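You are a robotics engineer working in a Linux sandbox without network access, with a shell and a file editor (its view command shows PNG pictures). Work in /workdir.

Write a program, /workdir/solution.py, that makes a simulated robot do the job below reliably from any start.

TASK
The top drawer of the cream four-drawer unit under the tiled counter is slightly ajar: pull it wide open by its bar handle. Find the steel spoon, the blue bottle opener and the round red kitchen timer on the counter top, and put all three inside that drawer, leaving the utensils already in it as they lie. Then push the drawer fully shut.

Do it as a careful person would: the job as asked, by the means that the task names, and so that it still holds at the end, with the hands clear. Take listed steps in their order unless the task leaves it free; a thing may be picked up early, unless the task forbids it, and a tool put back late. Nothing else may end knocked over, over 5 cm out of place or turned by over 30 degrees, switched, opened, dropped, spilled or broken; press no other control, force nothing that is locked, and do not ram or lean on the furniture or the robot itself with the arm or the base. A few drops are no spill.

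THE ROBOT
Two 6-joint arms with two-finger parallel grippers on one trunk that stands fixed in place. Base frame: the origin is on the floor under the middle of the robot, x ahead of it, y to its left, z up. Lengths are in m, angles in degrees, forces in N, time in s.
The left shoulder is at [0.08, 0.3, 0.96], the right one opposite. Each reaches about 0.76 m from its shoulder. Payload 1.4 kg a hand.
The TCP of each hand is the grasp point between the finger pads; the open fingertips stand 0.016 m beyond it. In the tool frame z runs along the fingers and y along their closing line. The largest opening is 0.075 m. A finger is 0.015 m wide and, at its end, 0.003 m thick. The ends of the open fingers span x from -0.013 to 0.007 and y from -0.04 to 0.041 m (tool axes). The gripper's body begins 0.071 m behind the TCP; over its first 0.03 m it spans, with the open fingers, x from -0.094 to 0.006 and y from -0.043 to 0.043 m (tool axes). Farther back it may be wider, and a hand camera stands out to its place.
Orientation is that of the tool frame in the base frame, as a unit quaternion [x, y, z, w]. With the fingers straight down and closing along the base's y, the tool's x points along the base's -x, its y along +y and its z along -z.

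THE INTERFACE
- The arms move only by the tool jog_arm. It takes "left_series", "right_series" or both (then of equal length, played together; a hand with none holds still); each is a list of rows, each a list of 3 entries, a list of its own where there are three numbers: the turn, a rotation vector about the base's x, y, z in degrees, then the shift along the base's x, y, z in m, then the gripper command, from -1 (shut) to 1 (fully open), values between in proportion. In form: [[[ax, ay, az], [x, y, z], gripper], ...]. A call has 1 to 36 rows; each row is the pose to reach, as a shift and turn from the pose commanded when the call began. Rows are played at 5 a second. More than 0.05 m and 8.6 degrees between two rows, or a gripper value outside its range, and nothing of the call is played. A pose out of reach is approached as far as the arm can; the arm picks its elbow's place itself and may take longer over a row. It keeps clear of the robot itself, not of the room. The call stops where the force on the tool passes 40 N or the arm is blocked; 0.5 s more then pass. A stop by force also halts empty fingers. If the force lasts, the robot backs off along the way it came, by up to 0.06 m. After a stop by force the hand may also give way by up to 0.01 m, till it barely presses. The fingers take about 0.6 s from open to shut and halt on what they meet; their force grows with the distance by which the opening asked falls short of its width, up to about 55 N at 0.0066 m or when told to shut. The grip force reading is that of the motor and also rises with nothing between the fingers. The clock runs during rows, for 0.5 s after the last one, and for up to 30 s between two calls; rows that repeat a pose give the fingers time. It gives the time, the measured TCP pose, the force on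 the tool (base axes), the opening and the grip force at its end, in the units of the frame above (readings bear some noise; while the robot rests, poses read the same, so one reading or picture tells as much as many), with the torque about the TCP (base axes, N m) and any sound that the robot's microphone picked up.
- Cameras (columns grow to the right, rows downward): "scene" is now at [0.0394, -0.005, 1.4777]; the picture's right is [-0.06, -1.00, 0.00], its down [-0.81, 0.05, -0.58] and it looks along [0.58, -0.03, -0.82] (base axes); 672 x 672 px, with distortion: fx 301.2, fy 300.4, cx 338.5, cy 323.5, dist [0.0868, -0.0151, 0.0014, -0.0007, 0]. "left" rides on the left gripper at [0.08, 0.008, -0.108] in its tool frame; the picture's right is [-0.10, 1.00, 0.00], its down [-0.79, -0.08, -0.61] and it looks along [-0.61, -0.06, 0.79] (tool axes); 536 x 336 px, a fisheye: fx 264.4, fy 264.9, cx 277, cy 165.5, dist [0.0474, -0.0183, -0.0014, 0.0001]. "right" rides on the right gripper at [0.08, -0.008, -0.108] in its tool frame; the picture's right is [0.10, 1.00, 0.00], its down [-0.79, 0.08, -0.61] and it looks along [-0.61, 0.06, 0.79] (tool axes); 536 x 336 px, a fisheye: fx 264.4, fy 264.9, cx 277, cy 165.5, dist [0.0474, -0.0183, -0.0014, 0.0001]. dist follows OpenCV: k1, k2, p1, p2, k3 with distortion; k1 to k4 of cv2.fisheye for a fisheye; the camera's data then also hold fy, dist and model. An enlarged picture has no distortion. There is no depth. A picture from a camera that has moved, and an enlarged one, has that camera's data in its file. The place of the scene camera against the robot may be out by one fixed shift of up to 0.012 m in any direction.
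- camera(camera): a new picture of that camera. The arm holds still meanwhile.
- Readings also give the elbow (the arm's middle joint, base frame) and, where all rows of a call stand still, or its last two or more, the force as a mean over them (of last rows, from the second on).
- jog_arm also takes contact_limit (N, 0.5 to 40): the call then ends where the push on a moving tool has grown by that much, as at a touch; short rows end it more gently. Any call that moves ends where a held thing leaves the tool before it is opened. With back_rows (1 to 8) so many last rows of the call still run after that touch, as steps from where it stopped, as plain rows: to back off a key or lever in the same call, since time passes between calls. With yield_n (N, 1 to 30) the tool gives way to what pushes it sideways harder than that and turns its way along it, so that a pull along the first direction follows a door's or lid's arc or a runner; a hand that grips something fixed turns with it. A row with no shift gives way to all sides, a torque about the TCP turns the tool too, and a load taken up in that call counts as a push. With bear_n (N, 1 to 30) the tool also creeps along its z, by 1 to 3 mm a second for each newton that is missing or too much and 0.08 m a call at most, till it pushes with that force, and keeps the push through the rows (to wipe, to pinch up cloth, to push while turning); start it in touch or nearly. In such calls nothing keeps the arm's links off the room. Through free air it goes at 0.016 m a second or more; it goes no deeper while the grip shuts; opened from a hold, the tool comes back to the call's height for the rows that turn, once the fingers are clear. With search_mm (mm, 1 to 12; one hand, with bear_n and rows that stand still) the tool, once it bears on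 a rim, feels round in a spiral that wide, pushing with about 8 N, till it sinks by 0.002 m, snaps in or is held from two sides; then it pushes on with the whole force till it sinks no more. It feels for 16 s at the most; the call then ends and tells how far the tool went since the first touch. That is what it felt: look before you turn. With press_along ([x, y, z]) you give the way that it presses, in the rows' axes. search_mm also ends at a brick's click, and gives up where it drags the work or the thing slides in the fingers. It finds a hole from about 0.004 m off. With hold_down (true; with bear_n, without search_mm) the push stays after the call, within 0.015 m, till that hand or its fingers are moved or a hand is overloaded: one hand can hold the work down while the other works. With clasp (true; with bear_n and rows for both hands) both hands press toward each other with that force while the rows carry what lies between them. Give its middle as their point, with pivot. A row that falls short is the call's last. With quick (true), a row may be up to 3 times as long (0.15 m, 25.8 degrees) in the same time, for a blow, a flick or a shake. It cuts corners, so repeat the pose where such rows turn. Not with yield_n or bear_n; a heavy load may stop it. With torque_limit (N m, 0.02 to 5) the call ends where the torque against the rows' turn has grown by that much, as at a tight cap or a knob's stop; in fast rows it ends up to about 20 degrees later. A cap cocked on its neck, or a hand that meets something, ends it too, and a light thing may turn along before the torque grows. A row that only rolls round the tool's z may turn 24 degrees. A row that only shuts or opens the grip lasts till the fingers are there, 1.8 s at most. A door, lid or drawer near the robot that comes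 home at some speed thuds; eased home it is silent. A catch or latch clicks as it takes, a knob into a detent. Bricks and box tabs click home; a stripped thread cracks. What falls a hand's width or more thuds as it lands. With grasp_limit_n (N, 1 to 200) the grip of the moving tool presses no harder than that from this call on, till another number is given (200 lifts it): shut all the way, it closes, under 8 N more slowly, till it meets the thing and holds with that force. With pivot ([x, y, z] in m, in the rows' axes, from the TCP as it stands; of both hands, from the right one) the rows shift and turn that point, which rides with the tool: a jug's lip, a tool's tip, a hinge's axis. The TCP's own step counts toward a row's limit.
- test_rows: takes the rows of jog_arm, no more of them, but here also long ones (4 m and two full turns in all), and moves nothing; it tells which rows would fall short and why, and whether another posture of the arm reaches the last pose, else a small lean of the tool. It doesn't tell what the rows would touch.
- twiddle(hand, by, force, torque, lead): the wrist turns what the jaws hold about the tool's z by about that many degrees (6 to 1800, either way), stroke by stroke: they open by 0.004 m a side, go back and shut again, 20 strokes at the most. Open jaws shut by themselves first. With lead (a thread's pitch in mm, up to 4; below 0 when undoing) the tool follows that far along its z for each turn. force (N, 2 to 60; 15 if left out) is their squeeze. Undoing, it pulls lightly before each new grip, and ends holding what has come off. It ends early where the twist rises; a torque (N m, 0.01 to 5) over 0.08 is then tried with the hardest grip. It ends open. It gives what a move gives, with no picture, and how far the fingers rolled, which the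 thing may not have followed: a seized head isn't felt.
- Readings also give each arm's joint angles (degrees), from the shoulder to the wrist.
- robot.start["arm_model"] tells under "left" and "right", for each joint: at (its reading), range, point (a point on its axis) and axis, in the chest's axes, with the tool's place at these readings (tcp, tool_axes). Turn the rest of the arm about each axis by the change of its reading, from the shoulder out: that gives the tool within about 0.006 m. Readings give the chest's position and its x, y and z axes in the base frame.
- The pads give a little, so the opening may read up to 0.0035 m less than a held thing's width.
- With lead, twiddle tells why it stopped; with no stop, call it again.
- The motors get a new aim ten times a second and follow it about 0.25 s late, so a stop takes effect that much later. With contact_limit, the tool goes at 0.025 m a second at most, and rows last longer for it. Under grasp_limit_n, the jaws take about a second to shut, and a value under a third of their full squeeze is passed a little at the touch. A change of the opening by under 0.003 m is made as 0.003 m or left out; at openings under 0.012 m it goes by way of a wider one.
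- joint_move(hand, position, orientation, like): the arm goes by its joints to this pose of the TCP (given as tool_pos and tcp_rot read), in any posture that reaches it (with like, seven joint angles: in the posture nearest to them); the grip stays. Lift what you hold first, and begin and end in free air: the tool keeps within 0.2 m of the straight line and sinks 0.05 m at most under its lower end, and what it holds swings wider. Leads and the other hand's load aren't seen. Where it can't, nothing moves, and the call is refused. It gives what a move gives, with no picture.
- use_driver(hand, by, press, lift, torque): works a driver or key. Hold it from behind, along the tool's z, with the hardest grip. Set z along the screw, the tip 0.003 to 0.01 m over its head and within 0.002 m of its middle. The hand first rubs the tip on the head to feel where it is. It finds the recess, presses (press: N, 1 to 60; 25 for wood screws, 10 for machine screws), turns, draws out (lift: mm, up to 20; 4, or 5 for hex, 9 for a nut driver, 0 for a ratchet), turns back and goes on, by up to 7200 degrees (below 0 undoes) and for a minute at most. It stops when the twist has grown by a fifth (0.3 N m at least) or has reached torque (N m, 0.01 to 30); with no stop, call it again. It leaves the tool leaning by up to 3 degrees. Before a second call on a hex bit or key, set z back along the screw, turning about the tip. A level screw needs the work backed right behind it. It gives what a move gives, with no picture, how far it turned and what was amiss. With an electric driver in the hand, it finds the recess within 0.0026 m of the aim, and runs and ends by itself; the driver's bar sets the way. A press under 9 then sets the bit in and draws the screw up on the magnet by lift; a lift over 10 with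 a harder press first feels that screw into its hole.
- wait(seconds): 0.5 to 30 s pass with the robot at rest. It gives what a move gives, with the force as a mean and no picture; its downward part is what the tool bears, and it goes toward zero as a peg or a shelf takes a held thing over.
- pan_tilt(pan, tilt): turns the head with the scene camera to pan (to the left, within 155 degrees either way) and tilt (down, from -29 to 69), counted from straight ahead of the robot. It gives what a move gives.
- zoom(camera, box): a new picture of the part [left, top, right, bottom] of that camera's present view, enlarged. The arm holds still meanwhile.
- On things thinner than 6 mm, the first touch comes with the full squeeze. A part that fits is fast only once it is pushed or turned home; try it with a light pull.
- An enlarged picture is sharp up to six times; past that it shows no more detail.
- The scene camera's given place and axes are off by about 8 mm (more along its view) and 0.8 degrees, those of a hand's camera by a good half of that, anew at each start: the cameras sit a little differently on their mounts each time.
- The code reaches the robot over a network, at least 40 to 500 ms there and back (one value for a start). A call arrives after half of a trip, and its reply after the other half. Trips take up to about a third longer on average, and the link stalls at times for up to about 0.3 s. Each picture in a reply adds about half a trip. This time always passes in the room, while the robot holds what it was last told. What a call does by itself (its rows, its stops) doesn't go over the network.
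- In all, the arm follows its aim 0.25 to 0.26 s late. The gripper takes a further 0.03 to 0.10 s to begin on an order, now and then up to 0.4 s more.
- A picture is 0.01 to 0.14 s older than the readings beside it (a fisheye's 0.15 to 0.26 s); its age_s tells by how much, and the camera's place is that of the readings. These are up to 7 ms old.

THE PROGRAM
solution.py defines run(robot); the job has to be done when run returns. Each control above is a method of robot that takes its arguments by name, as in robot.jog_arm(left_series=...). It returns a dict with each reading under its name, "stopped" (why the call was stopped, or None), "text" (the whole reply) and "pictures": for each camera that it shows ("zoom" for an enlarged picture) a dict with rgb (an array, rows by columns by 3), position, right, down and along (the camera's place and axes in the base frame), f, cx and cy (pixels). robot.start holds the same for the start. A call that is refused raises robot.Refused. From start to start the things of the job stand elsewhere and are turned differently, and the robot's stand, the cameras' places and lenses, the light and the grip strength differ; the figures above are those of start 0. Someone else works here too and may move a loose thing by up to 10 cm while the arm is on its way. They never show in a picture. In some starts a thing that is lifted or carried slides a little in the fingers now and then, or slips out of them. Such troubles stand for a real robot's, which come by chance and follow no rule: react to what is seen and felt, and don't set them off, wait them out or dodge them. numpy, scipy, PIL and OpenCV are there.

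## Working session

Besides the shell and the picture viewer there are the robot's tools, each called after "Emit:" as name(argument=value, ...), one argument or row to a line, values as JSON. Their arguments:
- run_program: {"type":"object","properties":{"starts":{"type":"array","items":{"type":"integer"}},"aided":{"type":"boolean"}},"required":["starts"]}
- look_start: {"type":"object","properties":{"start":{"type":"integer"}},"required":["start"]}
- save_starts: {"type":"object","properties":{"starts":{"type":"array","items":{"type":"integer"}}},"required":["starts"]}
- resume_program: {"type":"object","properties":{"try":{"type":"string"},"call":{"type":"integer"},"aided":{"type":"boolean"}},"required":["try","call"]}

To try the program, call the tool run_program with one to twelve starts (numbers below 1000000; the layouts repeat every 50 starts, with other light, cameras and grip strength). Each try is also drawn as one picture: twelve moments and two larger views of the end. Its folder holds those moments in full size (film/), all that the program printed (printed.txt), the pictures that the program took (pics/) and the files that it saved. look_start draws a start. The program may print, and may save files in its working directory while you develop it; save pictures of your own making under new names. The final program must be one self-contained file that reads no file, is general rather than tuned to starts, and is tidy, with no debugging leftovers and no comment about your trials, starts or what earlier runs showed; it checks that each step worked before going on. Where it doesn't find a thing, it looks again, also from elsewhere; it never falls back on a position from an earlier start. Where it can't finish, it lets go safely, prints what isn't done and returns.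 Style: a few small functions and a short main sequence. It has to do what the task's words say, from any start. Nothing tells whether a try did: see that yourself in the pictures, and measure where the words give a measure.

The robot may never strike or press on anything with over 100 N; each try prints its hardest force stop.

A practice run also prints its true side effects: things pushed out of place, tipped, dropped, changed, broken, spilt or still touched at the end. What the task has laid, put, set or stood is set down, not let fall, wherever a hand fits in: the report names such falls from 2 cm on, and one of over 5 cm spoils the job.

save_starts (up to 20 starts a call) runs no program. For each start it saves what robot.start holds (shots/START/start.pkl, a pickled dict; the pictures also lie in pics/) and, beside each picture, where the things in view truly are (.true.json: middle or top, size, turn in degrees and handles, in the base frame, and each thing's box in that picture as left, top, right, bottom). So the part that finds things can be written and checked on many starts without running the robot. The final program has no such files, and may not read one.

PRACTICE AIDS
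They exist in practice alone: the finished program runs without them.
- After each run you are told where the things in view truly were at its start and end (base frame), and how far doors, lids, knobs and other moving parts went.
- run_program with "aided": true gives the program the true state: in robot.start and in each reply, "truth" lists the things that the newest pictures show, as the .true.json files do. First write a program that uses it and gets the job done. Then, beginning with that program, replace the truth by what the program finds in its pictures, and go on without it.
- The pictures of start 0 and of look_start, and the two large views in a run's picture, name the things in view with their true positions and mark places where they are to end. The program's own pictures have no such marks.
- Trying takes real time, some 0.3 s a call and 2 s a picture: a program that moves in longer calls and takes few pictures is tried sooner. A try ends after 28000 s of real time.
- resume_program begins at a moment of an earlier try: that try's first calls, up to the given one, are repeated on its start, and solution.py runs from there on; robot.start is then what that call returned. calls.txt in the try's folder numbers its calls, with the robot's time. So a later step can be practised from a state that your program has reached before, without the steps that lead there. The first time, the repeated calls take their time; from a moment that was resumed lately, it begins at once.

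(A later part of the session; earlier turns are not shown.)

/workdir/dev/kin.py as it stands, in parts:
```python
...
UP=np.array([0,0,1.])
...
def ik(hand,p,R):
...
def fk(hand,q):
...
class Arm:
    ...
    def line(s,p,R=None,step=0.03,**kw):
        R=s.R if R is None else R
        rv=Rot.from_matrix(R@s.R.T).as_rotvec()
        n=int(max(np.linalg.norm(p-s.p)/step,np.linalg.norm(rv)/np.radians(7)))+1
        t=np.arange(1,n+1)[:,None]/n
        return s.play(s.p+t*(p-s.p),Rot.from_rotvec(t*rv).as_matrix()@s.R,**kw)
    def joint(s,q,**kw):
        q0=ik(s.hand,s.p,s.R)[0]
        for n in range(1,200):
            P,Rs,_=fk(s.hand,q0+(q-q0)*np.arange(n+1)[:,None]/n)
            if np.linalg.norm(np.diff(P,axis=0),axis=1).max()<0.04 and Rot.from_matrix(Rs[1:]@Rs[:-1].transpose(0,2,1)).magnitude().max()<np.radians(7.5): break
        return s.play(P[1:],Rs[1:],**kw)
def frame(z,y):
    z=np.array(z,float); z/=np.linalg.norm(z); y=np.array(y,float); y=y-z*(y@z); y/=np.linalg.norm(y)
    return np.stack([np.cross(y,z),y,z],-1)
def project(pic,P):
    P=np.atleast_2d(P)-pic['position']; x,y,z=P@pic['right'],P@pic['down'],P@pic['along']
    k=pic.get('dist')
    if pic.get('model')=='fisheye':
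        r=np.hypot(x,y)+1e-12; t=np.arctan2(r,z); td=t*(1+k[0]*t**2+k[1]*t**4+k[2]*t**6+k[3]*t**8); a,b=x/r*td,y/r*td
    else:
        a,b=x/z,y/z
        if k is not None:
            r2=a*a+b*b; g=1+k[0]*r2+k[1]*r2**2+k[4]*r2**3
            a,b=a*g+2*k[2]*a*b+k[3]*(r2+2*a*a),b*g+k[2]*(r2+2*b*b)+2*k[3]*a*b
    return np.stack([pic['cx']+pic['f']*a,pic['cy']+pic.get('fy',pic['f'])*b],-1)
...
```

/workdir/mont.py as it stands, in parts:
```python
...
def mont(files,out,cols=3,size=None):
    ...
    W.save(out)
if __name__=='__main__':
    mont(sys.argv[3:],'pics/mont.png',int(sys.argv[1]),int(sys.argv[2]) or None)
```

```bash
cd /workdir; cat > dev/geo1.py <<'E'
import sys; sys.path.insert(0,'dev')
from kin import *
import pickle
out=pickle.load(open('runs/006_start2/geo.pkl','rb'))
def rect(pic,o,a,b,ra,rb,res=0.0004,grid=0.02):
    A=np.arange(*ra,res); B=np.arange(*rb,res)
    P=o+A[None,:,None]*a+B[:,None,None]*b
    uv=project(pic,P.reshape(-1,3)).reshape(len(B),len(A),2).astype('f4')
    im=cv2.remap(np.ascontiguousarray(pic['rgb'][...,::-1]),uv[...,0],uv[...,1],cv2.INTER_LINEAR)
    im=(255*(im/255.)**0.6).astype('u1')
    for g in np.arange(np.ceil(ra[0]/grid),ra[1]/grid):
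        x=int((g*grid-ra[0])/res); im[::3,x]=(0,255,255); cv2.putText(im,f'{g*grid*100:.0f}',(x+2,12),0,0.4,(0,255,255))
    for g in np.arange(np.ceil(rb[0]/grid),rb[1]/grid):
        y=int((g*grid-rb[0])/res); im[y,::3]=(0,255,255); cv2.putText(im,f'{g*grid*100:.0f}',(2,y+12),0,0.4,(0,255,255))
    return im
if __name__=='__main__':
    ims=[]
    for (pic,p,R),ax,off in zip(out[:3],(0,1,1),(0,-0.02,-0.02)):
        print((p-0.1*R[:,2]-pic['position'])@R)
        ims.append(rect(pic,p+off*R[:,0],-R[:,2],R[:,ax],(-0.04,0.22),(-0.13,0.13)))
    cv2.imwrite('pics/mont.png',np.hstack(ims))
E
python3 dev/geo1.py
```

```text
[ 0.50156251 -0.06542917  0.02213347]
[-0.00412362 -0.45103995  0.01972766]
[-0.00350339 -0.4509636   0.01961262]
```

View /workdir/pics/mont.png

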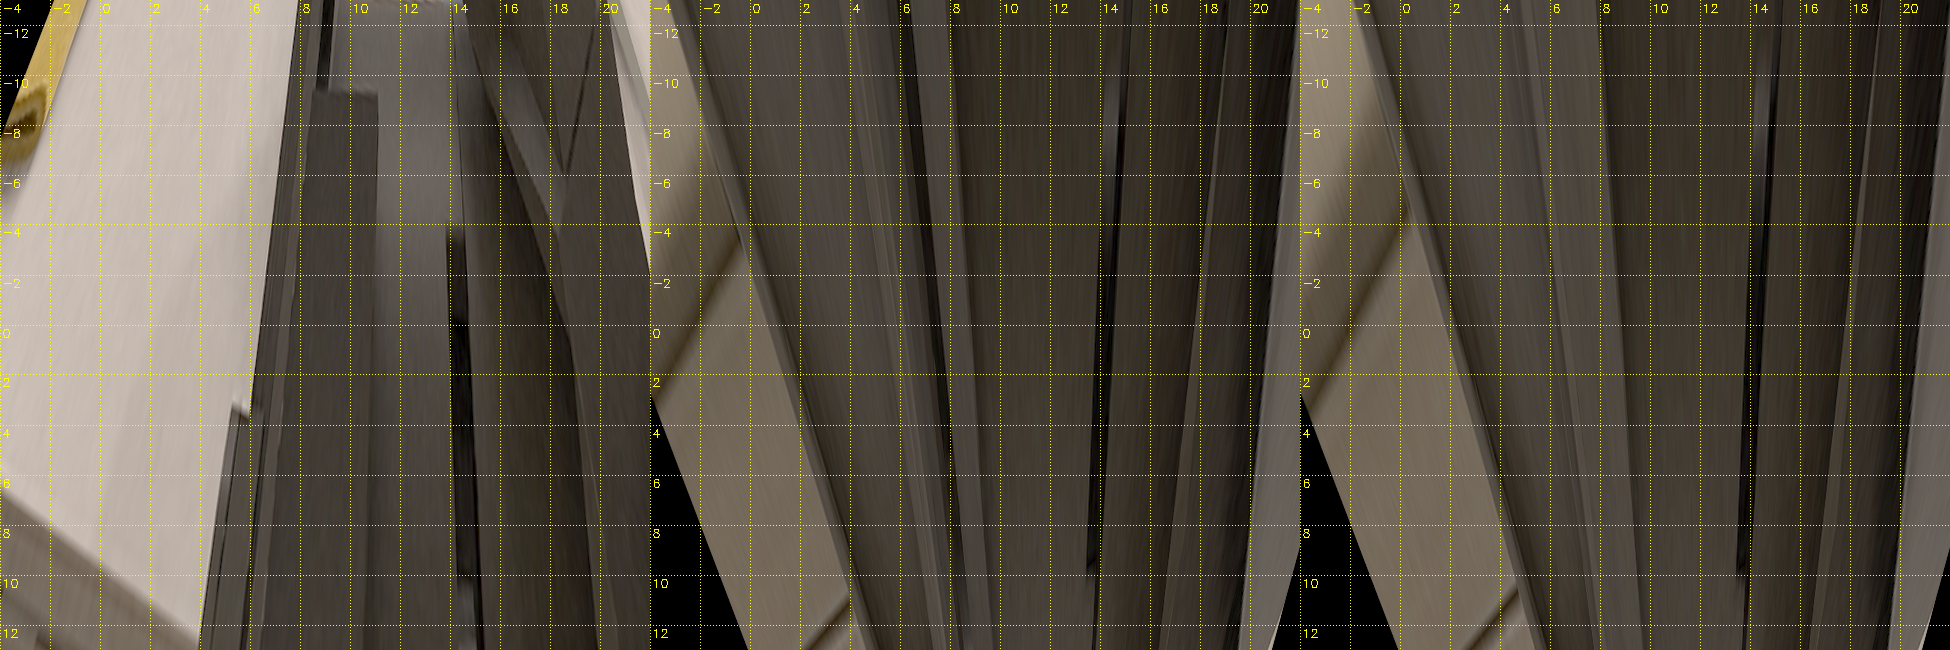

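```bash
cd /workdir; sed -i 's/zip(out\[:3\],(0,1,1),(0,-0.02,-0.02))/zip(out[:3],(1,0,0),(-0.02,0,0))/' dev/geo1.py; python3 dev/geo1.py; cat > dev/geo2.py <<'E'
import sys; sys.path.insert(0,'dev')
from geo1 import *
H=np.array([0.582,0.19,0]); u=np.array([1,0,0.]); v=np.array([0,1.,0])
p1,p2=out[3][0],out[4][0]; H2=out[4][1]*[1,1,0]
ims=[rect(p1,H+0.9*UP,-v,-u,(-0.36,0.36),(-0.2,0.1),0.0008,0.04)]
ims.append(rect(p1,H+0.789*UP,-v,-u,(-0.36,0.36),(-0.2,0.1),0.0008,0.04))
a=np.hstack(ims)
ims=[rect(p1,H+0.032*u,-v,-UP,(-0.36,0.36),(-0.92,-0.42),0.0008,0.04)]
ims.append(rect(p2,H2+0.754*UP,-v,-u,(-0.36,0.36),(-0.5,0.0),0.0008,0.04))
b=np.hstack(ims)
cv2.imwrite('pics/m2.png',np.vstack([a,b]))
E
python3 dev/geo2.py
```

```text
[ 0.50156251 -0.06542917  0.02213347]
[-0.00412362 -0.45103995  0.01972766]
[-0.00350339 -0.4509636   0.01961262]
```

View /workdir/pics/mont.png

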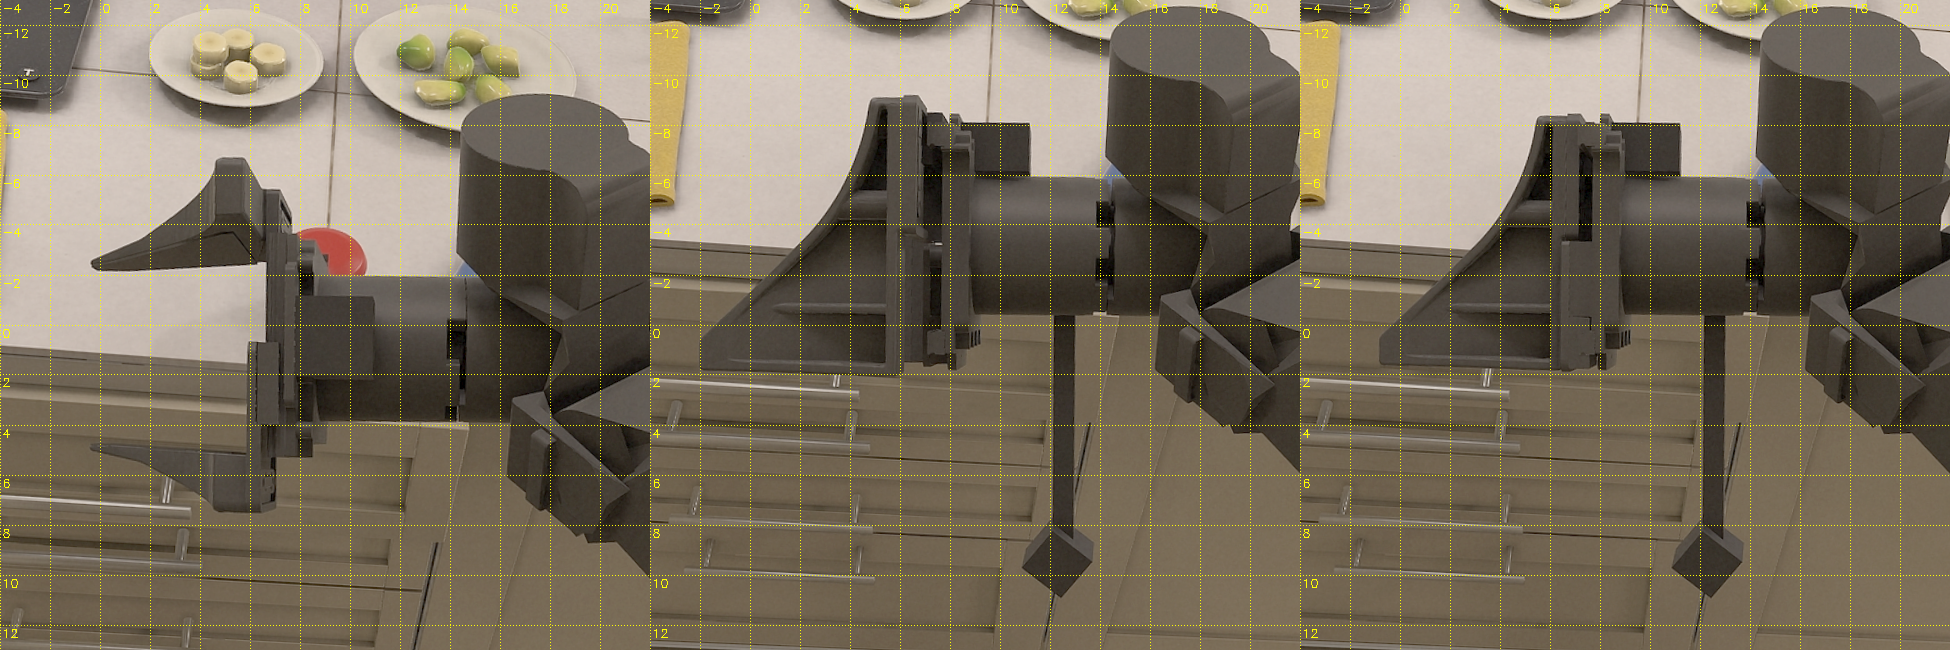

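View /workdir/pics/m2.png

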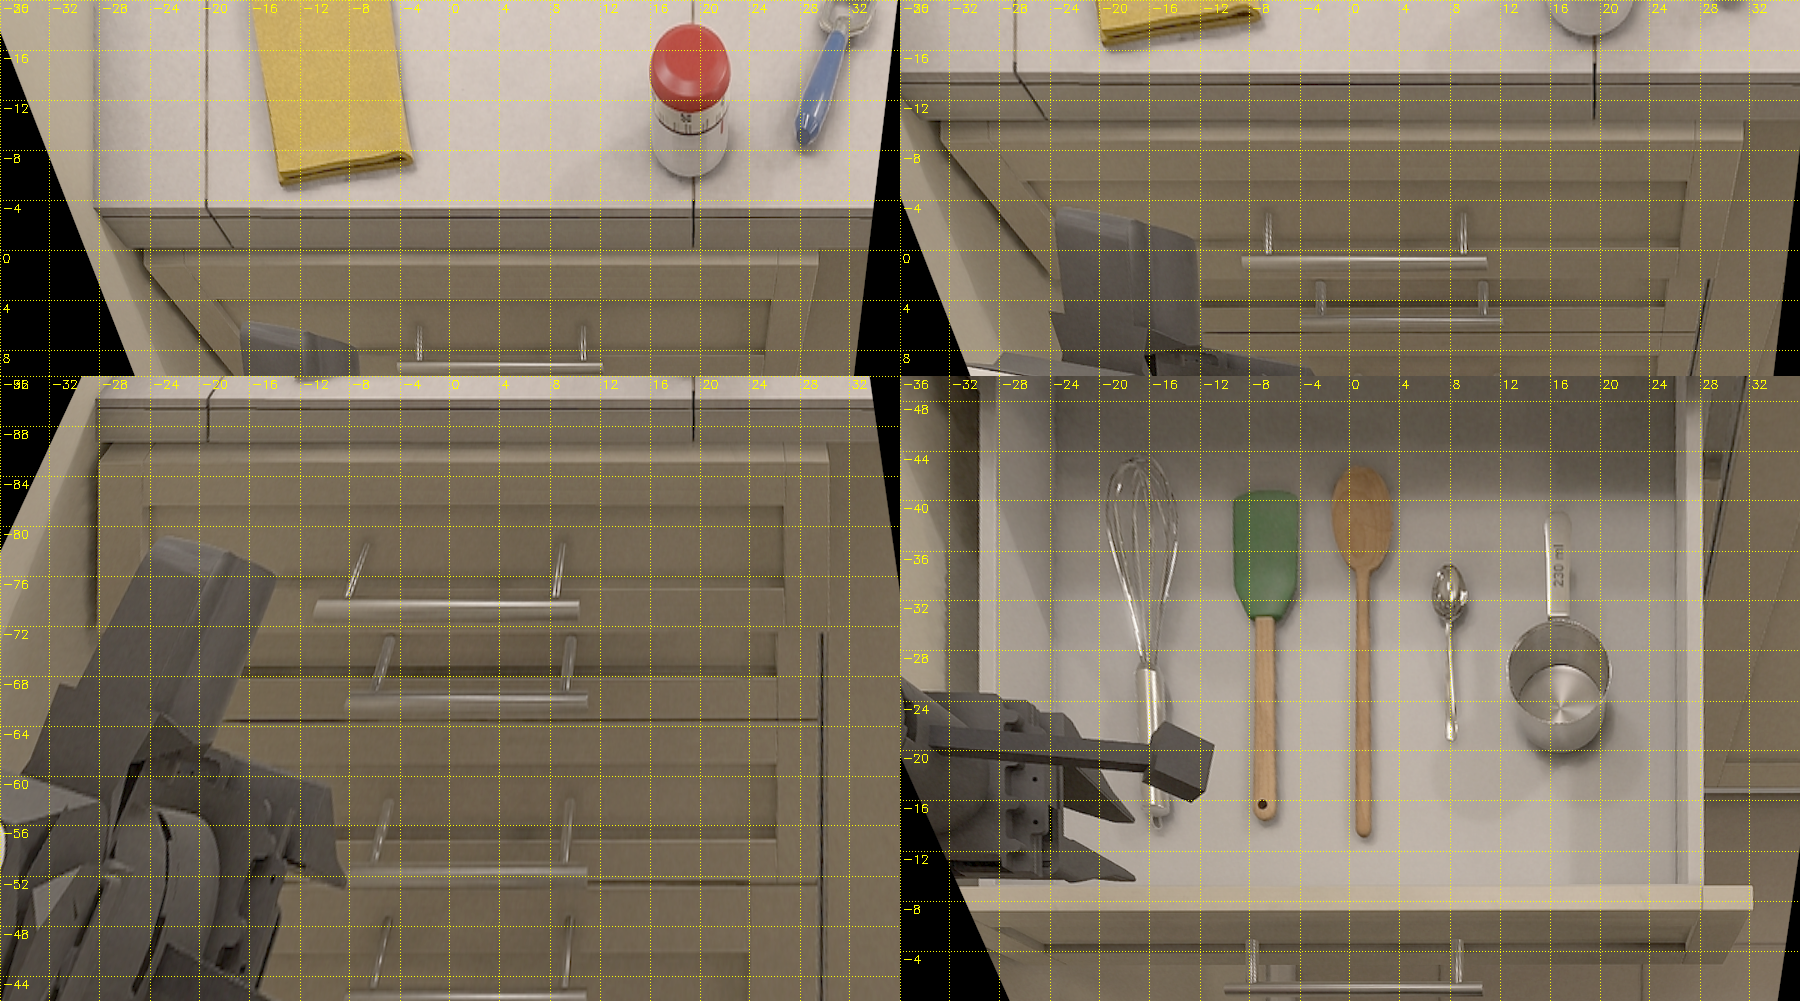

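```bash
cd /workdir; ls runs/006_start2/pics | head -30; cat > dev/exp3.py <<'E'
import pickle
def run(robot):
    L,Rr=Arm(robot,'left'),Arm(robot,'right')
    robot.pan_tilt(pan=0,tilt=55)
    out=[]
    Rr.line(Rr.p+[-0.02,0,0.08]); Rr.joint(np.radians([-60,-20,110,60,0,0]))
    L.line(np.array([0.30,0.28,0.80]))
    for yaw in (40,):
        R=Rot.from_euler('z',yaw,degrees=True).as_matrix()@Rot.from_euler('y',35,degrees=True).as_matrix()@frame([0,0,-1],[0,1,0])
        q,m=ik('left',np.array([0.30,0.25,0.72]),R); print(np.degrees(q),m)
        L.joint(q); out.append(robot.camera(camera='left')['pictures']['left'])
    R=frame([-0.6,-0.5,-0.6],[-0.64,0.77,0])
    R=frame([-0.3,-0.3,-0.9],[0.64,-0.77,0])@Rot.from_euler('z',80,degrees=True).as_matrix()
    q,m=ik('left',np.array([0.28,0.2,0.7]),R); print(np.degrees(q),m)
    if abs(q[5])<2: L.joint(q); out.append(robot.camera(camera='left')['pictures']['left'])
    out.append(robot.camera(camera='scene')['pictures']['scene'])
    pickle.dump(out,open('geo.pkl','wb'))
E
cat dev/kin.py dev/exp3.py > solution.py; python3 - <<'E'
import sys; sys.path.insert(0,'dev')
from kin import *
for qd in ([-10,40,130,60,0,0],[-10,60,130,60,0,0],[-10,60,110,85,-20,0],[-10,70,110,85,-30,-60],[-10,70,110,85,-30,110],[-20,70,110,85,-30,110]):
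    p,R,l=fk('left',np.radians(qd)); print(qd,p.round(2),'cam',(p+R@[.08,0,-.108]).round(2),(R@[-.61,0,.79]).round(2))
E
```

```text
000_left.json
000_left.png
000_right.json
000_right.png
000_scene.json
000_scene.png
002_scene.json
002_scene.png
005_zoom.json
005_zoom.png
007_zoom.json
007_zoom.png
010_zoom.json
010_zoom.png
014_zoom.json
014_zoom.png
028_scene.json
028_scene.png
032_scene.json
032_scene.png
033_zoom.json
033_zoom.png
[-10, 40, 130, 60, 0, 0] [0.14 0.29 0.81] cam [0.17 0.28 0.94] [-0.21  0.04 -0.98]
[-10, 60, 130, 60, 0, 0] [0.08 0.3  0.8 ] cam [0.16 0.28 0.91] [-0.53  0.09 -0.84]
[-10, 60, 110, 85, -20, 0] [0.16 0.22 0.84] cam [0.25 0.25 0.95] [-0.6  -0.17 -0.78]
[-10, 70, 110, 85, -30, -60] [0.17 0.16 0.81] cam [0.29 0.14 0.86] [-0.89  0.22 -0.39]
[-10, 70, 110, 85, -30, 110] [0.14 0.24 0.77] cam [0.22 0.35 0.75] [-0.56 -0.81  0.17]
[-20, 70, 110, 85, -30, 110] [0.13 0.22 0.77] cam [0.23 0.32 0.75] [-0.69 -0.7   0.17]
```

```bash
cd /workdir; cat > dev/exp3.py <<'E'
import pickle
def run(robot):
    L,Rr=Arm(robot,'left'),Arm(robot,'right')
    robot.pan_tilt(pan=0,tilt=55)
    out=[]
    Rr.line(Rr.p+[-0.02,0,0.08]); Rr.joint(np.radians([-60,-20,110,60,0,0]))
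    for qd in ([-5,70,85,80,-20,0],[-10,85,75,85,-35,-60]):
        L.joint(np.radians(qd)); print(L.p,L.r['stopped']); out.append(robot.camera(camera='left')['pictures']['left'])
    out.append(robot.camera(camera='scene')['pictures']['scene'])
    pickle.dump(out,open('geo.pkl','wb'))
E
cat dev/kin.py dev/exp3.py > solution.py; python3 - <<'E'
import sys; sys.path.insert(0,'dev')
from kin import *
for qd in ([-5,70,85,80,-20,0],[-10,85,75,85,-35,-60]):
    p,R,l=fk('left',np.radians(qd)); print(qd,p.round(2),'cam',(p+R@[.08,0,-.108]).round(2),(R@[-.61,0,.79]).round(2))
E
```

```text
[-5, 70, 85, 80, -20, 0] [0.27 0.22 0.76] cam [0.31 0.26 0.88] [-0.28 -0.25 -0.93]
[-10, 85, 75, 85, -35, -60] [0.28 0.13 0.71] cam [0.38 0.12 0.8 ] [-0.72  0.11 -0.68]
```

Emit:
run_program(
  starts=[0],
  aided=true,
)

```text
start 0: the program ran to its end; ended at 11 s after 8 calls; force stops 0; side effects: none; picture: runs/007_start0/film.png
truly, at the start (base frame, m): top drawer middle [0.86, -0.097, 0.772], slid to 0.05 (shut 0.0, open 0.475); bottle opener middle [0.69, -0.284, 0.912], turned -129.0 degrees; steel spoon middle [0.462, -0.368, 0.908], turned 135.0 degrees; kitchen timer middle [0.543, -0.201, 0.917], turned -128.0 degrees; dial middle [0.543, -0.201, 0.948], turned to 0.0 degrees (shut 0.0, open 355.0); hand towel middle [0.52, 0.588, 1.116], its own corners [[0.406, 0.678, 0.989], [0.609, 0.481, 0.992], [0.626, 0.504, 0.995], [0.43, 0.696, 0.999]], 7% lying open; left cupboard door middle [0.38, -0.367, 0.506], turned to 0.0 degrees (shut 0.0, open 108.0); blender lid middle [0.499, -0.64, 0.922], turned -135.0 degrees
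truly, at the end (base frame, m): top drawer middle [0.86, -0.097, 0.772], slid to 0.05 (shut 0.0, open 0.475); bottle opener middle [0.69, -0.284, 0.912], turned -129.0 degrees; steel spoon middle [0.462, -0.368, 0.908], turned 135.0 degrees; kitchen timer middle [0.543, -0.201, 0.917], turned -128.0 degrees; blender lid middle [0.499, -0.64, 0.922], turned -135.0 degrees
truly, parts that move: top drawer slides from 0 (shut) to 475 (open) mm: 50 at the start, 50 to 50 on the way, 50 at the end; dial turns from 0 (shut) to 355 (open) degrees: 0 at the start, 0 to 0 on the way, 0 at the end; left cupboard door turns from 0 (shut) to 108 (open) degrees: 0 at the start, 0 to 0 on the way, 0 at the end
[0.2683 0.2275 0.759 ] None
[0.2777 0.1316 0.7144] None
```

```bash
cd /workdir; cat > /tmp/v.py <<'E'
import sys; sys.path.insert(0,'dev')
from kin import *
import pickle
out=pickle.load(open('runs/007_start0/geo.pkl','rb'))
pic=out[1]; im=np.ascontiguousarray(pic['rgb'][...,::-1]); im=cv2.resize((255*(im/255.)**0.5).astype('u1'),None,fx=1.5,fy=1.5)
for z in (0.0,0.3,0.5,0.6,0.7,0.8):
  for r in (0.05,):
    a=np.linspace(0,6.28,60); uv=project(pic,np.stack([r*np.cos(a),r*np.sin(a),z+0*a],1))*1.5
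    for x,y in uv: cv2.circle(im,(int(x),int(y)),1,(0,255,255))
sc=np.ascontiguousarray(out[2]['rgb'][...,::-1])
P=np.array([[x,y,0.893] for x in (-0.08,0.14) for y in np.arange(-0.4,0.41,0.02)])
for x,y in project(out[2],P): cv2.circle(sc,(int(x),int(y)),1,(0,255,255))
W=np.zeros((672,804+672,3),'u1'); W[:504,:804]=im; W[:,804:]=sc
cv2.imwrite('pics/mont.png',W)
E
python3 /tmp/v.py
```

```text
(no output)
```

View /workdir/pics/mont.png

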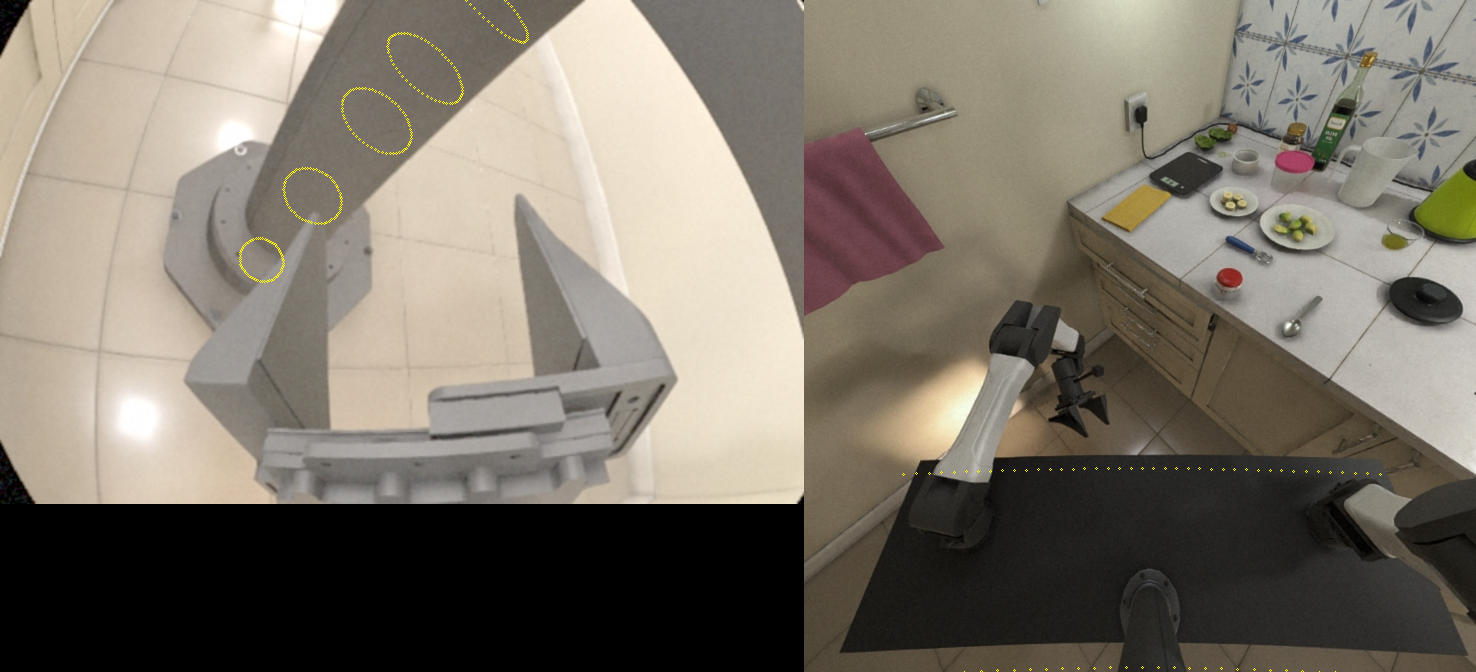

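```bash
cd /workdir; cat > dev/a_core.py <<'E'
"""Open the top drawer, put the timer, the opener and the spoon in it, and shut it again."""
from dataclasses import dataclass

import cv2
import numpy as np
from scipy import ndimage
from scipy.spatial.transform import Rotation

UP = np.array([0.0, 0.0, 1.0])

# The arms: mounts, link lengths, joint ranges and the gripper's opening.
MOUNT = {"left": np.array([0.06, 0.3, 0.96]), "right": np.array([0.06, -0.3, 0.96])}
SHOULDER, UPPER, FORE, WRIST, HAND, CRANK = 0.02, 0.264, 0.2522, 0.0742, 0.166, 0.0445
STRAIGHT = np.radians(13.77)
Q_LOW = np.radians([-140, -80, 13.77, -86, -80, -115])
Q_HIGH = np.radians([140, 115, 172, 86, 80, 115])
WIDEST = 0.075

# The furniture: heights, and sizes measured from the middle of the drawer's bar.
COUNTER, FLOOR, RIM, PANEL_TOP, BAR = 0.9, 0.754, 0.82, 0.852, 0.789
BAR_SHUT, BAR_LENGTH, TRAVEL = 0.008, 0.195, 0.475
PANEL, FRONT, BACK, SIDE, WALL = 0.048, 0.068, 0.554, 0.255, 0.293


class Trouble(Exception):
    """A step did not work."""


# ---------------------------------------------------------------- geometry

def unit(v):
    return v / np.linalg.norm(v, axis=-1, keepdims=True)


def heading(yaw):
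    return np.stack([np.cos(yaw), np.sin(yaw), np.zeros_like(yaw)], -1)


def grid(*axes):
    """Every combination of the given values, as one flat array for each."""
    return [a.ravel() for a in np.meshgrid(*axes, indexing="ij")]


def degrees(first, last, step):
    return np.radians(np.arange(first, last + 0.1, step))


def orient(yaw, tilt, lean):
    """Fingers down and closing across yaw, then swung towards yaw by tilt and to its left by lean."""
    angles = np.stack(np.broadcast_arrays(yaw, lean, np.pi - tilt), -1)
    return Rotation.from_euler("ZXY", angles).as_matrix()


def solve(hand, p, R):
    """Joint angles for tool poses, and the reach to spare there (below 0: not reachable)."""
    x, z = R[..., 0], R[..., 2]
    w = p - HAND * z - CRANK * x - MOUNT[hand]
    yaw = np.arctan2(w[..., 1], w[..., 0])
    out, left = heading(yaw), heading(yaw + np.pi / 2)
    pitch = np.arctan2((z * out).sum(-1), z[..., 2]) % (2 * np.pi)
    r = np.hypot(w[..., 0], w[..., 1]) - SHOULDER - WRIST * np.sin(pitch)
    h = w[..., 2] - WRIST * np.cos(pitch)
    span = np.hypot(r, h)
    bend = np.arccos(np.clip((span ** 2 - UPPER ** 2 - FORE ** 2) / (2 * UPPER * FORE), -1, 1))
    lift = np.arctan2(r, h) - np.arctan2(FORE * np.sin(bend), UPPER + FORE * np.cos(bend))
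    level = np.cos(pitch)[..., None] * out - np.sin(pitch)[..., None] * UP
    roll = np.arctan2((np.cross(level, x) * z).sum(-1), (level * x).sum(-1))
    side = np.arcsin(np.clip((z * left).sum(-1), -1, 1))
    q = np.stack([yaw, lift, bend + STRAIGHT, pitch - lift - bend - STRAIGHT, side, roll], -1)
    room = np.minimum(q - Q_LOW, Q_HIGH - q).min(-1)
    return q, np.minimum(UPPER + FORE - span, 0.1 * room)


def forward(hand, q):
    """Tool poses for joint angles, and points along the arm's links."""
    yaw, lift, elbow, wrist, side, roll = np.moveaxis(q[..., None], -2, 0)
    out, left = heading(yaw[..., 0]), heading(yaw[..., 0] + np.pi / 2)

    def way(pitch):
        return np.sin(pitch) * out + np.cos(pitch) * UP

    pitch = lift + elbow + wrist
    a = MOUNT[hand] + SHOULDER * out
    b = a + UPPER * way(lift)
    c = b + FORE * way(lift + elbow - STRAIGHT)
    d = c + WRIST * way(pitch)
    z, level = np.cos(side) * way(pitch) + np.sin(side) * left, way(pitch + np.pi / 2)
    x = np.cos(roll) * level + np.sin(roll) * np.cross(z, level)
    links = np.stack([b, (2 * b + c) / 3, (b + 2 * c) / 3, c, d, d - 0.055 * level], -2)
    return d + HAND * z + CRANK * x, np.stack([x, np.cross(z, x), z], -1), links


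def hand_balls(width):
    """The gripper but for its fingertips, as balls (x, y, z, radius) in the tool frame."""
    half = width / 2
    finger = [(-0.002, half + 0.004, -0.012, 0.007), (-0.027, half + 0.004, -0.014, 0.007),
              (-0.007, half + 0.016, -0.046, 0.014), (-0.045, half + 0.016, -0.046, 0.014),
              (-0.082, half + 0.016, -0.05, 0.014), (-0.005, 0.034, -0.068, 0.012),
              (-0.083, 0.034, -0.068, 0.012)]
    body = [(-0.045, 0, -0.095, 0.036), (-0.045, 0, -0.135, 0.031), (0.015, 0, -0.115, 0.008),
            (0.045, 0, -0.115, 0.008), (0.084, 0, -0.113, 0.018)]
    return np.array(finger + [(x, -y, z, r) for x, y, z, r in finger] + body)


def tip_drop(R, width):
    """How far the lowest corner of the fingertips lies under the TCP."""
    corners = np.array(grid([-0.009, 0.005], [-width / 2 - 0.002, width / 2 + 0.002], [0.016]))
    return -(R[..., 2, :] @ corners).min(-1)


# ---------------------------------------------------------------- the room

@dataclass(frozen=True)
class Kind:
    name: str
    balls: tuple  # its shape as (along, height, radius), from where it is gripped
    width: float  # between the fingers
    opening: float
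    grip_height: float


TIMER = Kind("timer", ((0, 0.031, 0.033),), 0.062, WIDEST, 0.024)
OPENER = Kind("opener", ((-0.068, 0.011, 0.011), (-0.045, 0.011, 0.012), (-0.022, 0.011, 0.012),
                         (0, 0.011, 0.012), (0.02, 0.011, 0.012), (0.042, 0.008, 0.021)), 0.02, 0.042, 0.011)
SPOON = Kind("spoon", ((-0.088, 0.008, 0.009), (-0.066, 0.008, 0.009), (-0.044, 0.008, 0.008),
                       (-0.022, 0.008, 0.008), (0, 0.008, 0.008), (0.032, 0.008, 0.017),
                       (0.056, 0.008, 0.018)), 0.007, 0.032, 0.011)


@dataclass
class Thing:
    kind: Kind
    at: np.ndarray  # on the surface, under where it is gripped
    yaw: float  # from its handle to its head

    def balls(self):
        return np.array([[*(self.at + a * heading(self.yaw) + h * UP), r] for a, h, r in self.kind.balls])


class Kitchen:
    """The furniture's frame: u into the counter from its edge, v to the left from the drawer's middle."""
    CELL = 0.002

    def __init__(self, origin, yaw, out):
        self.origin, self.yaw, self.out = origin, yaw, out
        self.u, self.v = heading(yaw), heading(yaw + np.pi / 2)
        self.things = {}
        self.free = None

    def point(self, u, v, z):
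        return self.origin + np.multiply.outer(u, self.u) + np.multiply.outer(v, self.v) + np.multiply.outer(z, UP)

    def local(self, p):
        return (p - self.origin) @ np.stack([self.u, self.v, UP], -1)

    @property
    def bar_u(self):
        return BAR_SHUT - self.out

    def free_floor(self, p):
        """The distance from points, seen from above, to what lies in the drawer."""
        u, v, _ = np.moveaxis(self.local(p), -1, 0)
        rows = np.clip(((u - self.bar_u - FRONT) / self.CELL).astype(int), 0, self.free.shape[0] - 1)
        cols = np.clip(((v + SIDE) / self.CELL).astype(int), 0, self.free.shape[1] - 1)
        return self.free[rows, cols]

    def distance(self, p, out=None, ignore=None):
        """The distance from points to the furniture, the loose things and the robot's own stand."""
        u, v, z = np.moveaxis(self.local(p).astype(np.float32), -1, 0)
        x, y = p[..., 0], np.abs(p[..., 1])
        inside = u - BAR_SHUT + (self.out if out is None else out)
        wide = np.abs(v)

        def box(*gaps):
            worst = np.maximum.reduce(gaps)
            return np.where(worst < 0, worst, np.sqrt(sum(np.maximum(g, 0) ** 2 for g in gaps)))

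        found = [box(-u, z - COUNTER, COUNTER - 0.038 - z), box(BAR_SHUT + PANEL - u, z - COUNTER),
                 WALL - v - 0.08 * (z > COUNTER + 0.04),
                 box(PANEL - inside, inside - FRONT, wide - SIDE - 0.03, z - PANEL_TOP, FLOOR - 0.04 - z),
                 box(FRONT - inside, np.abs(wide - SIDE - 0.007) - 0.007, z - RIM, FLOOR - 0.04 - z),
                 box(FRONT - inside, wide - SIDE, z - FLOOR, FLOOR - 0.04 - z),
                 box(x - 0.155, y - 0.4, z - 0.895, 0.86 - z), np.hypot(x + 0.03, y) - 0.11]
        if self.free is not None:
            found.append(box(self.free_floor(p), z - FLOOR - 0.055, FRONT - inside, wide - SIDE))
        for kind, thing in self.things.items():
            if kind is not ignore:
                found += [np.linalg.norm(p - ball[:3], axis=-1) - ball[3] for ball in thing.balls()]
        return np.minimum.reduce(found)

    def clearance(self, hand, q, balls, **options):
        """How far the arm, with these balls on its tool, keeps from everything at joint angles q."""
        p, R, links = forward(hand, q)
        points = np.concatenate([p[..., None, :] + balls[:, :3] @ np.swapaxes(R, -1, -2), links], -2)
        radii = np.r_[balls[:, 3], np.full(links.shape[-2], 0.04)]
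        return (self.distance(points, **options) - radii).min(-1)

E
cat > dev/c_plan.py <<'E'

# ---------------------------------------------------------------- planning

@dataclass
class Grasp:
    yaw: float
    tilt: float
    lean: float
    offset: np.ndarray  # from the thing's place to the TCP
    score: float

    @property
    def R(self):
        return orient(self.yaw, self.tilt, self.lean)


def hover_gap(kind):
    return 0.075 if kind is TIMER else 0.045


def plan_grasps(kitchen, hand, thing):
    """The ways to grip a thing where it lies, best first."""
    kind = thing.kind
    if kind is TIMER:
        yaw, tilt, lean, height = grid(degrees(-180, 170, 10), degrees(0, 64, 4), degrees(-6, 6, 6),
                                       [kind.grip_height, 0.033, 0.042])
        R = orient(yaw, tilt, lean)
        offset = height[:, None] * UP
        cost = 0.4 * (height - kind.grip_height) + 0.03 * np.abs(lean)
    else:
        yaw, tilt, lean, slide = grid(thing.yaw + np.r_[degrees(-12, 12, 6), degrees(168, 192, 6)],
                                      degrees(-25, 55, 5), degrees(-35, 35, 5), [-0.015, 0, 0.008])
        R = orient(yaw, tilt, lean)
        sink = (kind.grip_height - tip_drop(R, kind.opening)) / R[:, 2, 2]
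        offset = (slide[:, None] * heading(thing.yaw) + kind.grip_height * UP
                  - (sink[:, None] * R[..., 2]) + 0.003 * R[..., 0])
        cost = 0.04 * lean ** 2 + 0.04 * np.abs(np.sin(yaw - thing.yaw)) + 0.3 * np.abs(slide)
    q, spare = solve(hand, thing.at + offset, R)
    above, spare_above = solve(hand, thing.at + offset - hover_gap(kind) * R[..., 2], R)
    spare = np.minimum(spare, spare_above)
    ok = np.flatnonzero(spare > 0.002)
    balls = hand_balls(kind.opening)
    clear = np.minimum(kitchen.clearance(hand, q[ok], balls, ignore=kind),
                       kitchen.clearance(hand, above[ok], balls, ignore=kind))
    score = np.minimum(clear, 0.015) + np.minimum(spare[ok], 0.015) - cost[ok] - 0.012 * (tilt[ok] - 0.15) ** 2
    return [Grasp(yaw[i], tilt[i], lean[i], offset[i], s)
            for s, c, i in sorted(zip(score, clear, ok), reverse=True) if c > 0.003]


@dataclass
class Spot:
    thing: Thing
    p: np.ndarray
    R: np.ndarray
    score: float


def plan_spot(kitchen, hand, thing, grasp):
    """The best place on the drawer's free floor for a thing held with this grasp, or None."""
    kind = thing.kind
    depth, v, turn = grid(np.arange(FRONT + 0.02, -kitchen.bar_u, 0.01), np.arange(0.02 - SIDE, SIDE, 0.012),
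                          kitchen.yaw - thing.yaw + degrees(0, 350, 10))
    at = kitchen.point(kitchen.bar_u + depth, v, FLOOR)
    room = np.full(len(at), 1.0)
    for along, height, radius in kind.balls:
        part = at + along * heading(thing.yaw + turn) + 0.04 * UP
        u_part, v_part, _ = kitchen.local(part).T
        gaps = [kitchen.free_floor(part), u_part - kitchen.bar_u - FRONT, SIDE - np.abs(v_part), -u_part]
        for other in kitchen.things.values():
            if other.kind is not kind and other.at[2] < COUNTER:
                gaps += [np.linalg.norm((part - b[:3])[:, :2], axis=1) - b[3] + 0.008 for b in other.balls()]
        room = np.minimum(room, np.min(gaps, 0) - radius)
    tilts, leans = ((degrees(-5, 5, 5), [0.0]) if kind is TIMER else (degrees(-10, 10, 10), degrees(-24, 24, 12)))
    i, tilt, lean = grid(np.flatnonzero(room > 0.006), tilts, leans)
    R = orient(grasp.yaw + turn[i], grasp.tilt + tilt, grasp.lean + lean)
    p = at[i] + R @ (grasp.R.T @ (grasp.offset - kind.grip_height * UP)) + kind.grip_height * UP
    p[:, 2] = np.maximum(p[:, 2], FLOOR + tip_drop(R, kind.width))
    q, spare = solve(hand, p, R)
    above, spare_above = solve(hand, p + 0.09 * UP, R)
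    spare = np.minimum(spare, spare_above)
    score = (np.minimum(room[i], 0.022) - 0.15 * room[i] + 0.5 * np.minimum(spare, 0.012)
             - 0.03 * np.abs(tilt) - 0.008 * np.abs(lean) - 0.02 * (grasp.lean + lean) ** 2)
    ok = np.flatnonzero(spare > 0.002)
    ok = ok[np.argsort(-score[ok])[:6000]]
    if not len(ok):
        return None
    balls = hand_balls(min(kind.width + 0.014, WIDEST))
    clear = np.minimum(kitchen.clearance(hand, q[ok], balls, ignore=kind),
                       kitchen.clearance(hand, above[ok], balls, ignore=kind))
    score = score[ok] + 1.5 * np.minimum(clear, 0.018) - (clear < 0.003)
    best = ok[score.argmax()]
    if score.max() < -0.5:
        return None
    spot = Spot(Thing(kind, at[i[best]], thing.yaw + turn[i[best]]), p[best], R[best], score.max())
    spot.dbg = (room[i[best]], clear[score.argmax()], spare[best], np.degrees(tilt[best]), np.degrees(lean[best]))
    return spot


def plan_move(kitchen, hand, thing):
    """The grasp and the place in the drawer that suit each other best, or None."""
    tried, plans = [], []
    for grasp in plan_grasps(kitchen, hand, thing):
        key = np.array([np.cos(grasp.yaw - thing.yaw) * (thing.kind is not TIMER), grasp.tilt, grasp.lean])
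        if len(tried) < 8 and all(np.abs(key - other).max() > 0.15 for other in tried):
            tried.append(key)
            spot = plan_spot(kitchen, hand, thing, grasp)
            if spot:
                plans.append((grasp, spot))
    return max(plans, key=lambda plan: plan[0].score + plan[1].score, default=None)


def plan_slide(kitchen, widest):
    """A grip on the bar that the left arm can keep from shut to widest: a function from extension to pose."""
    side, along, tilt, first, last = (a[:, None] for a in grid(
        [-1, 1], [-0.04, 0, 0.04], degrees(-30, 30, 10), degrees(45, 80, 7), degrees(0, 60, 10)))

    def pose(out, i=slice(None)):
        lean = first[i] + (last[i] - first[i]) * np.clip(out / widest, 0, 1)
        R = orient((kitchen.yaw + side[i] * np.pi / 2 + 0 * lean).ravel(), (tilt[i] + 0 * lean).ravel(),
                   (-side[i] * lean).ravel()).reshape(*lean.shape, 3, 3)
        return kitchen.point(BAR_SHUT - out + 0 * lean, along[i] + 0 * lean, BAR + 0 * lean) + 0.004 * R[..., 2], R

    outs = np.linspace(-0.012, widest, 9)
    q, spare = solve("left", *pose(outs))
    clear = kitchen.clearance("left", q, hand_balls(0.03), out=np.maximum(outs, 0)[:, None])
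    spare, clear = spare.min(1), clear.min(1)
    score = (np.minimum(spare, 0.02) + np.minimum(clear, 0.025) - (spare < 0.003) - (clear < 0.01)
             - (0.008 * np.abs(tilt) + 0.005 * np.abs(first - last) + 0.05 * np.abs(along))[:, 0])
    best = score.argmax()
    print('slide', widest, side[best], along[best], np.degrees([tilt[best], first[best], last[best]]).ravel(), spare[best].round(3), clear[best].round(3))
    return (lambda out: pose(np.atleast_1d(out), best)) if score[best] > -0.5 else None


def plan_opening(kitchen):
    """The widest opening that keeps the drawer off the robot's column, and the grip for it."""
    for widest in np.arange(TRAVEL - 0.015, 0.3, -0.015):
        u, v, _ = kitchen.local(np.zeros(3))
        if np.hypot(max(BAR_SHUT + PANEL - widest - u, 0), max(abs(v) - SIDE - 0.03, 0)) > 0.125:
            slide = plan_slide(kitchen, widest)
            if slide:
                return widest, slide
    raise Trouble("the left arm cannot draw the drawer wide open")
E
cat > dev/truth.py <<'E'
GRIP_SHIFT = {'opener': 0.008, 'spoon': 0.012}
def true_kitchen(truth):
    t = [t for t in truth if t['name'] == 'top drawer'][0]
    a = unit(np.array(t['axis'], float)); yaw = np.arctan2(-a[1], -a[0])
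    H = np.array(t['handles'][0]) * [1, 1, 0]
    return Kitchen(H - a * (t['now'] - BAR_SHUT), yaw, t['now'])
def true_thing(truth, kind):
    for t in truth:
        if t['name'] == {'timer': 'kitchen timer', 'opener': 'bottle opener', 'spoon': 'steel spoon'}[kind.name]:
            yaw = np.radians(t['yaw']); c = np.array(t['centre']); c[2] = COUNTER if c[2] > 0.88 else FLOOR
            return Thing(kind, c + GRIP_SHIFT.get(kind.name, 0) * heading(yaw), yaw)
def true_free():
    C = Kitchen.CELL
    m = np.zeros((int((BACK - FRONT) / C), int(2 * SIDE / C)), bool)
    for u0, u1, v0, v1 in [(.136, .426, .142, .198), (.148, .414, .053, .107), (.131, .35, -.007, .007), (.35, .43, -.024, .024), (.211, .351, -.085, -.055), (.198, .285, -.2, -.12), (.285, .39, -.17, -.15)]:
        m[int((u0 - FRONT) / C):int((u1 - FRONT) / C), int((v0 + SIDE) / C):int((v1 + SIDE) / C)] = 1
    return ndimage.distance_transform_edt(~m) * C
E
cat > dev/off1.py <<'E'
import json,sys,time
for f in ('a_core','c_plan','truth'): exec(open(f'dev/{f}.py').read())
def load(s):
    T={}
    for c in ['scene','left','right']:
        for t in json.load(open(f'shots/{s}/pics/000_{c}.true.json'))['things']: T[t['name']]=t
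    return list(T.values())
if __name__=='__main__':
  for s in (map(int,sys.argv[1:]) if len(sys.argv)>1 else range(38)):
    T=load(s); k=true_kitchen(T); t0=time.time(); print('==',s)
    k.out,_=plan_opening(k); k.free=true_free()
    for kind in (TIMER,OPENER,SPOON):
        th=true_thing(T,kind)
        if th: k.things[kind]=th
    for kind in list(k.things):
        th=k.things[kind]; pl=plan_move(k,'right',th)
        if not pl: print('  ',kind.name,'NONE',len(plan_grasps(k,'right',th))); del k.things[kind]; continue
        g,sp=pl; l=k.local(sp.thing.at)
        print('  ',kind.name,'tilt %.0f lean %.0f dyaw %.0f z %.3f sc %.3f'%(np.degrees(g.tilt),np.degrees(g.lean),(np.degrees(g.yaw-th.yaw)+90)%180-90,g.offset[2],g.score),'-> %.2f %.2f yaw %.0f'%(l[0]-k.bar_u,l[1],np.degrees(sp.thing.yaw-k.yaw)%360),np.round(sp.dbg,3).tolist())
        k.things[kind]=sp.thing
    print('   t',round(time.time()-t0,1))
E
python3 dev/off1.py 0 1 2 3 8 10 14 15 20 36 37 | grep -v '^slide.* -0\.[0-9]* -\?0\.[0-9]*$'
```

```text
== 0
slide 0.45999999999999996 [1] [0.] [20. 80. 60.] 0.024 0.025
   timer tilt 20 lean 0 dyaw -22 z 0.024 sc 0.030 -> 0.35 -0.21 yaw 290 [0.009, 0.015, 0.061, 5.0, 0.0]
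   opener tilt 35 lean -20 dyaw 0 z 0.021 sc 0.022 -> 0.15 -0.16 yaw 260 [0.03, 0.016, 0.059, 0.0, 12.0]
   spoon tilt 20 lean 10 dyaw 0 z 0.019 sc 0.028 -> 0.10 -0.16 yaw 270 [0.012, 0.011, 0.02, 0.0, 12.0]
   t 2.7
== 1
slide 0.45999999999999996 [1] [0.] [20. 80. 60.] 0.024 0.025
   timer tilt 48 lean 0 dyaw -55 z 0.024 sc 0.024 -> 0.15 -0.07 yaw 320 [0.027, 0.007, 0.023, 0.0, 0.0]
   opener tilt 20 lean 10 dyaw 0 z 0.019 sc 0.028 -> 0.13 -0.16 yaw 90 [0.012, 0.016, 0.013, 0.0, 0.0]
   spoon tilt 25 lean -10 dyaw 0 z 0.018 sc 0.028 -> 0.17 -0.17 yaw 260 [0.007, 0.008, 0.029, 0.0, 0.0]
   t 2.0
== 2
slide 0.45999999999999996 [-1] [0.] [ 0. 45.  0.] 0.034 -0.019
slide 0.44499999999999995 [-1] [0.] [ 0. 52.  0.] 0.038 -0.005
slide 0.42999999999999994 [-1] [0.] [ 0. 59.  0.] 0.042 0.002
slide 0.4149999999999999 [-1] [0.] [ 0. 66. 10.] 0.035 0.01
   timer tilt 64 lean 0 dyaw 75 z 0.024 sc 0.019 -> 0.15 -0.17 yaw 10 [0.019, 0.003, 0.06, 0.0, 0.0]
   opener tilt 45 lean 35 dyaw 0 z 0.024 sc 0.001 -> 0.11 -0.07 yaw 100 [0.012, 0.012, 0.029, -10.0, -12.0]
   spoon NONE 710
   t 1.5
== 3
slide 0.45999999999999996 [1] [-0.04] [30. 80. 50.] 0.002 0.024
slide 0.44499999999999995 [1] [-0.04] [30. 80. 60.] 0.002 0.024
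slide 0.42999999999999994 [1] [-0.04] [30. 80. 60.] 0.002 0.024
slide 0.4149999999999999 [1] [-0.04] [30. 80. 60.] 0.002 0.024
slide 0.3999999999999999 [-1] [-0.04] [-10.  80.  60.] 0.002 0.023
slide 0.3849999999999999 [-1] [-0.04] [-10.  80.  60.] 0.002 0.023
slide 0.3699999999999999 [-1] [-0.04] [-10.  80.  60.] 0.002 0.023
slide 0.35499999999999987 [-1] [-0.04] [-10.  80.  60.] 0.002 0.023
slide 0.33999999999999986 [-1] [-0.04] [ 0. 80. 60.] 0.001 0.025
slide 0.32499999999999984 [-1] [-0.04] [ 0. 80. 60.] 0.003 0.025
slide 0.30999999999999983 [-1] [-0.04] [ 0. 80. 60.] 0.003 0.025Traceback (most recent call last):
  File "/workdir/dev/off1.py", line 11, in <module>
    k.out,_=plan_opening(k); k.free=true_free()
            ~~~~~~~~~~~~^^^
  File "<string>", line 142, in plan_opening
Trouble: the left arm cannot draw the drawer wide open
```

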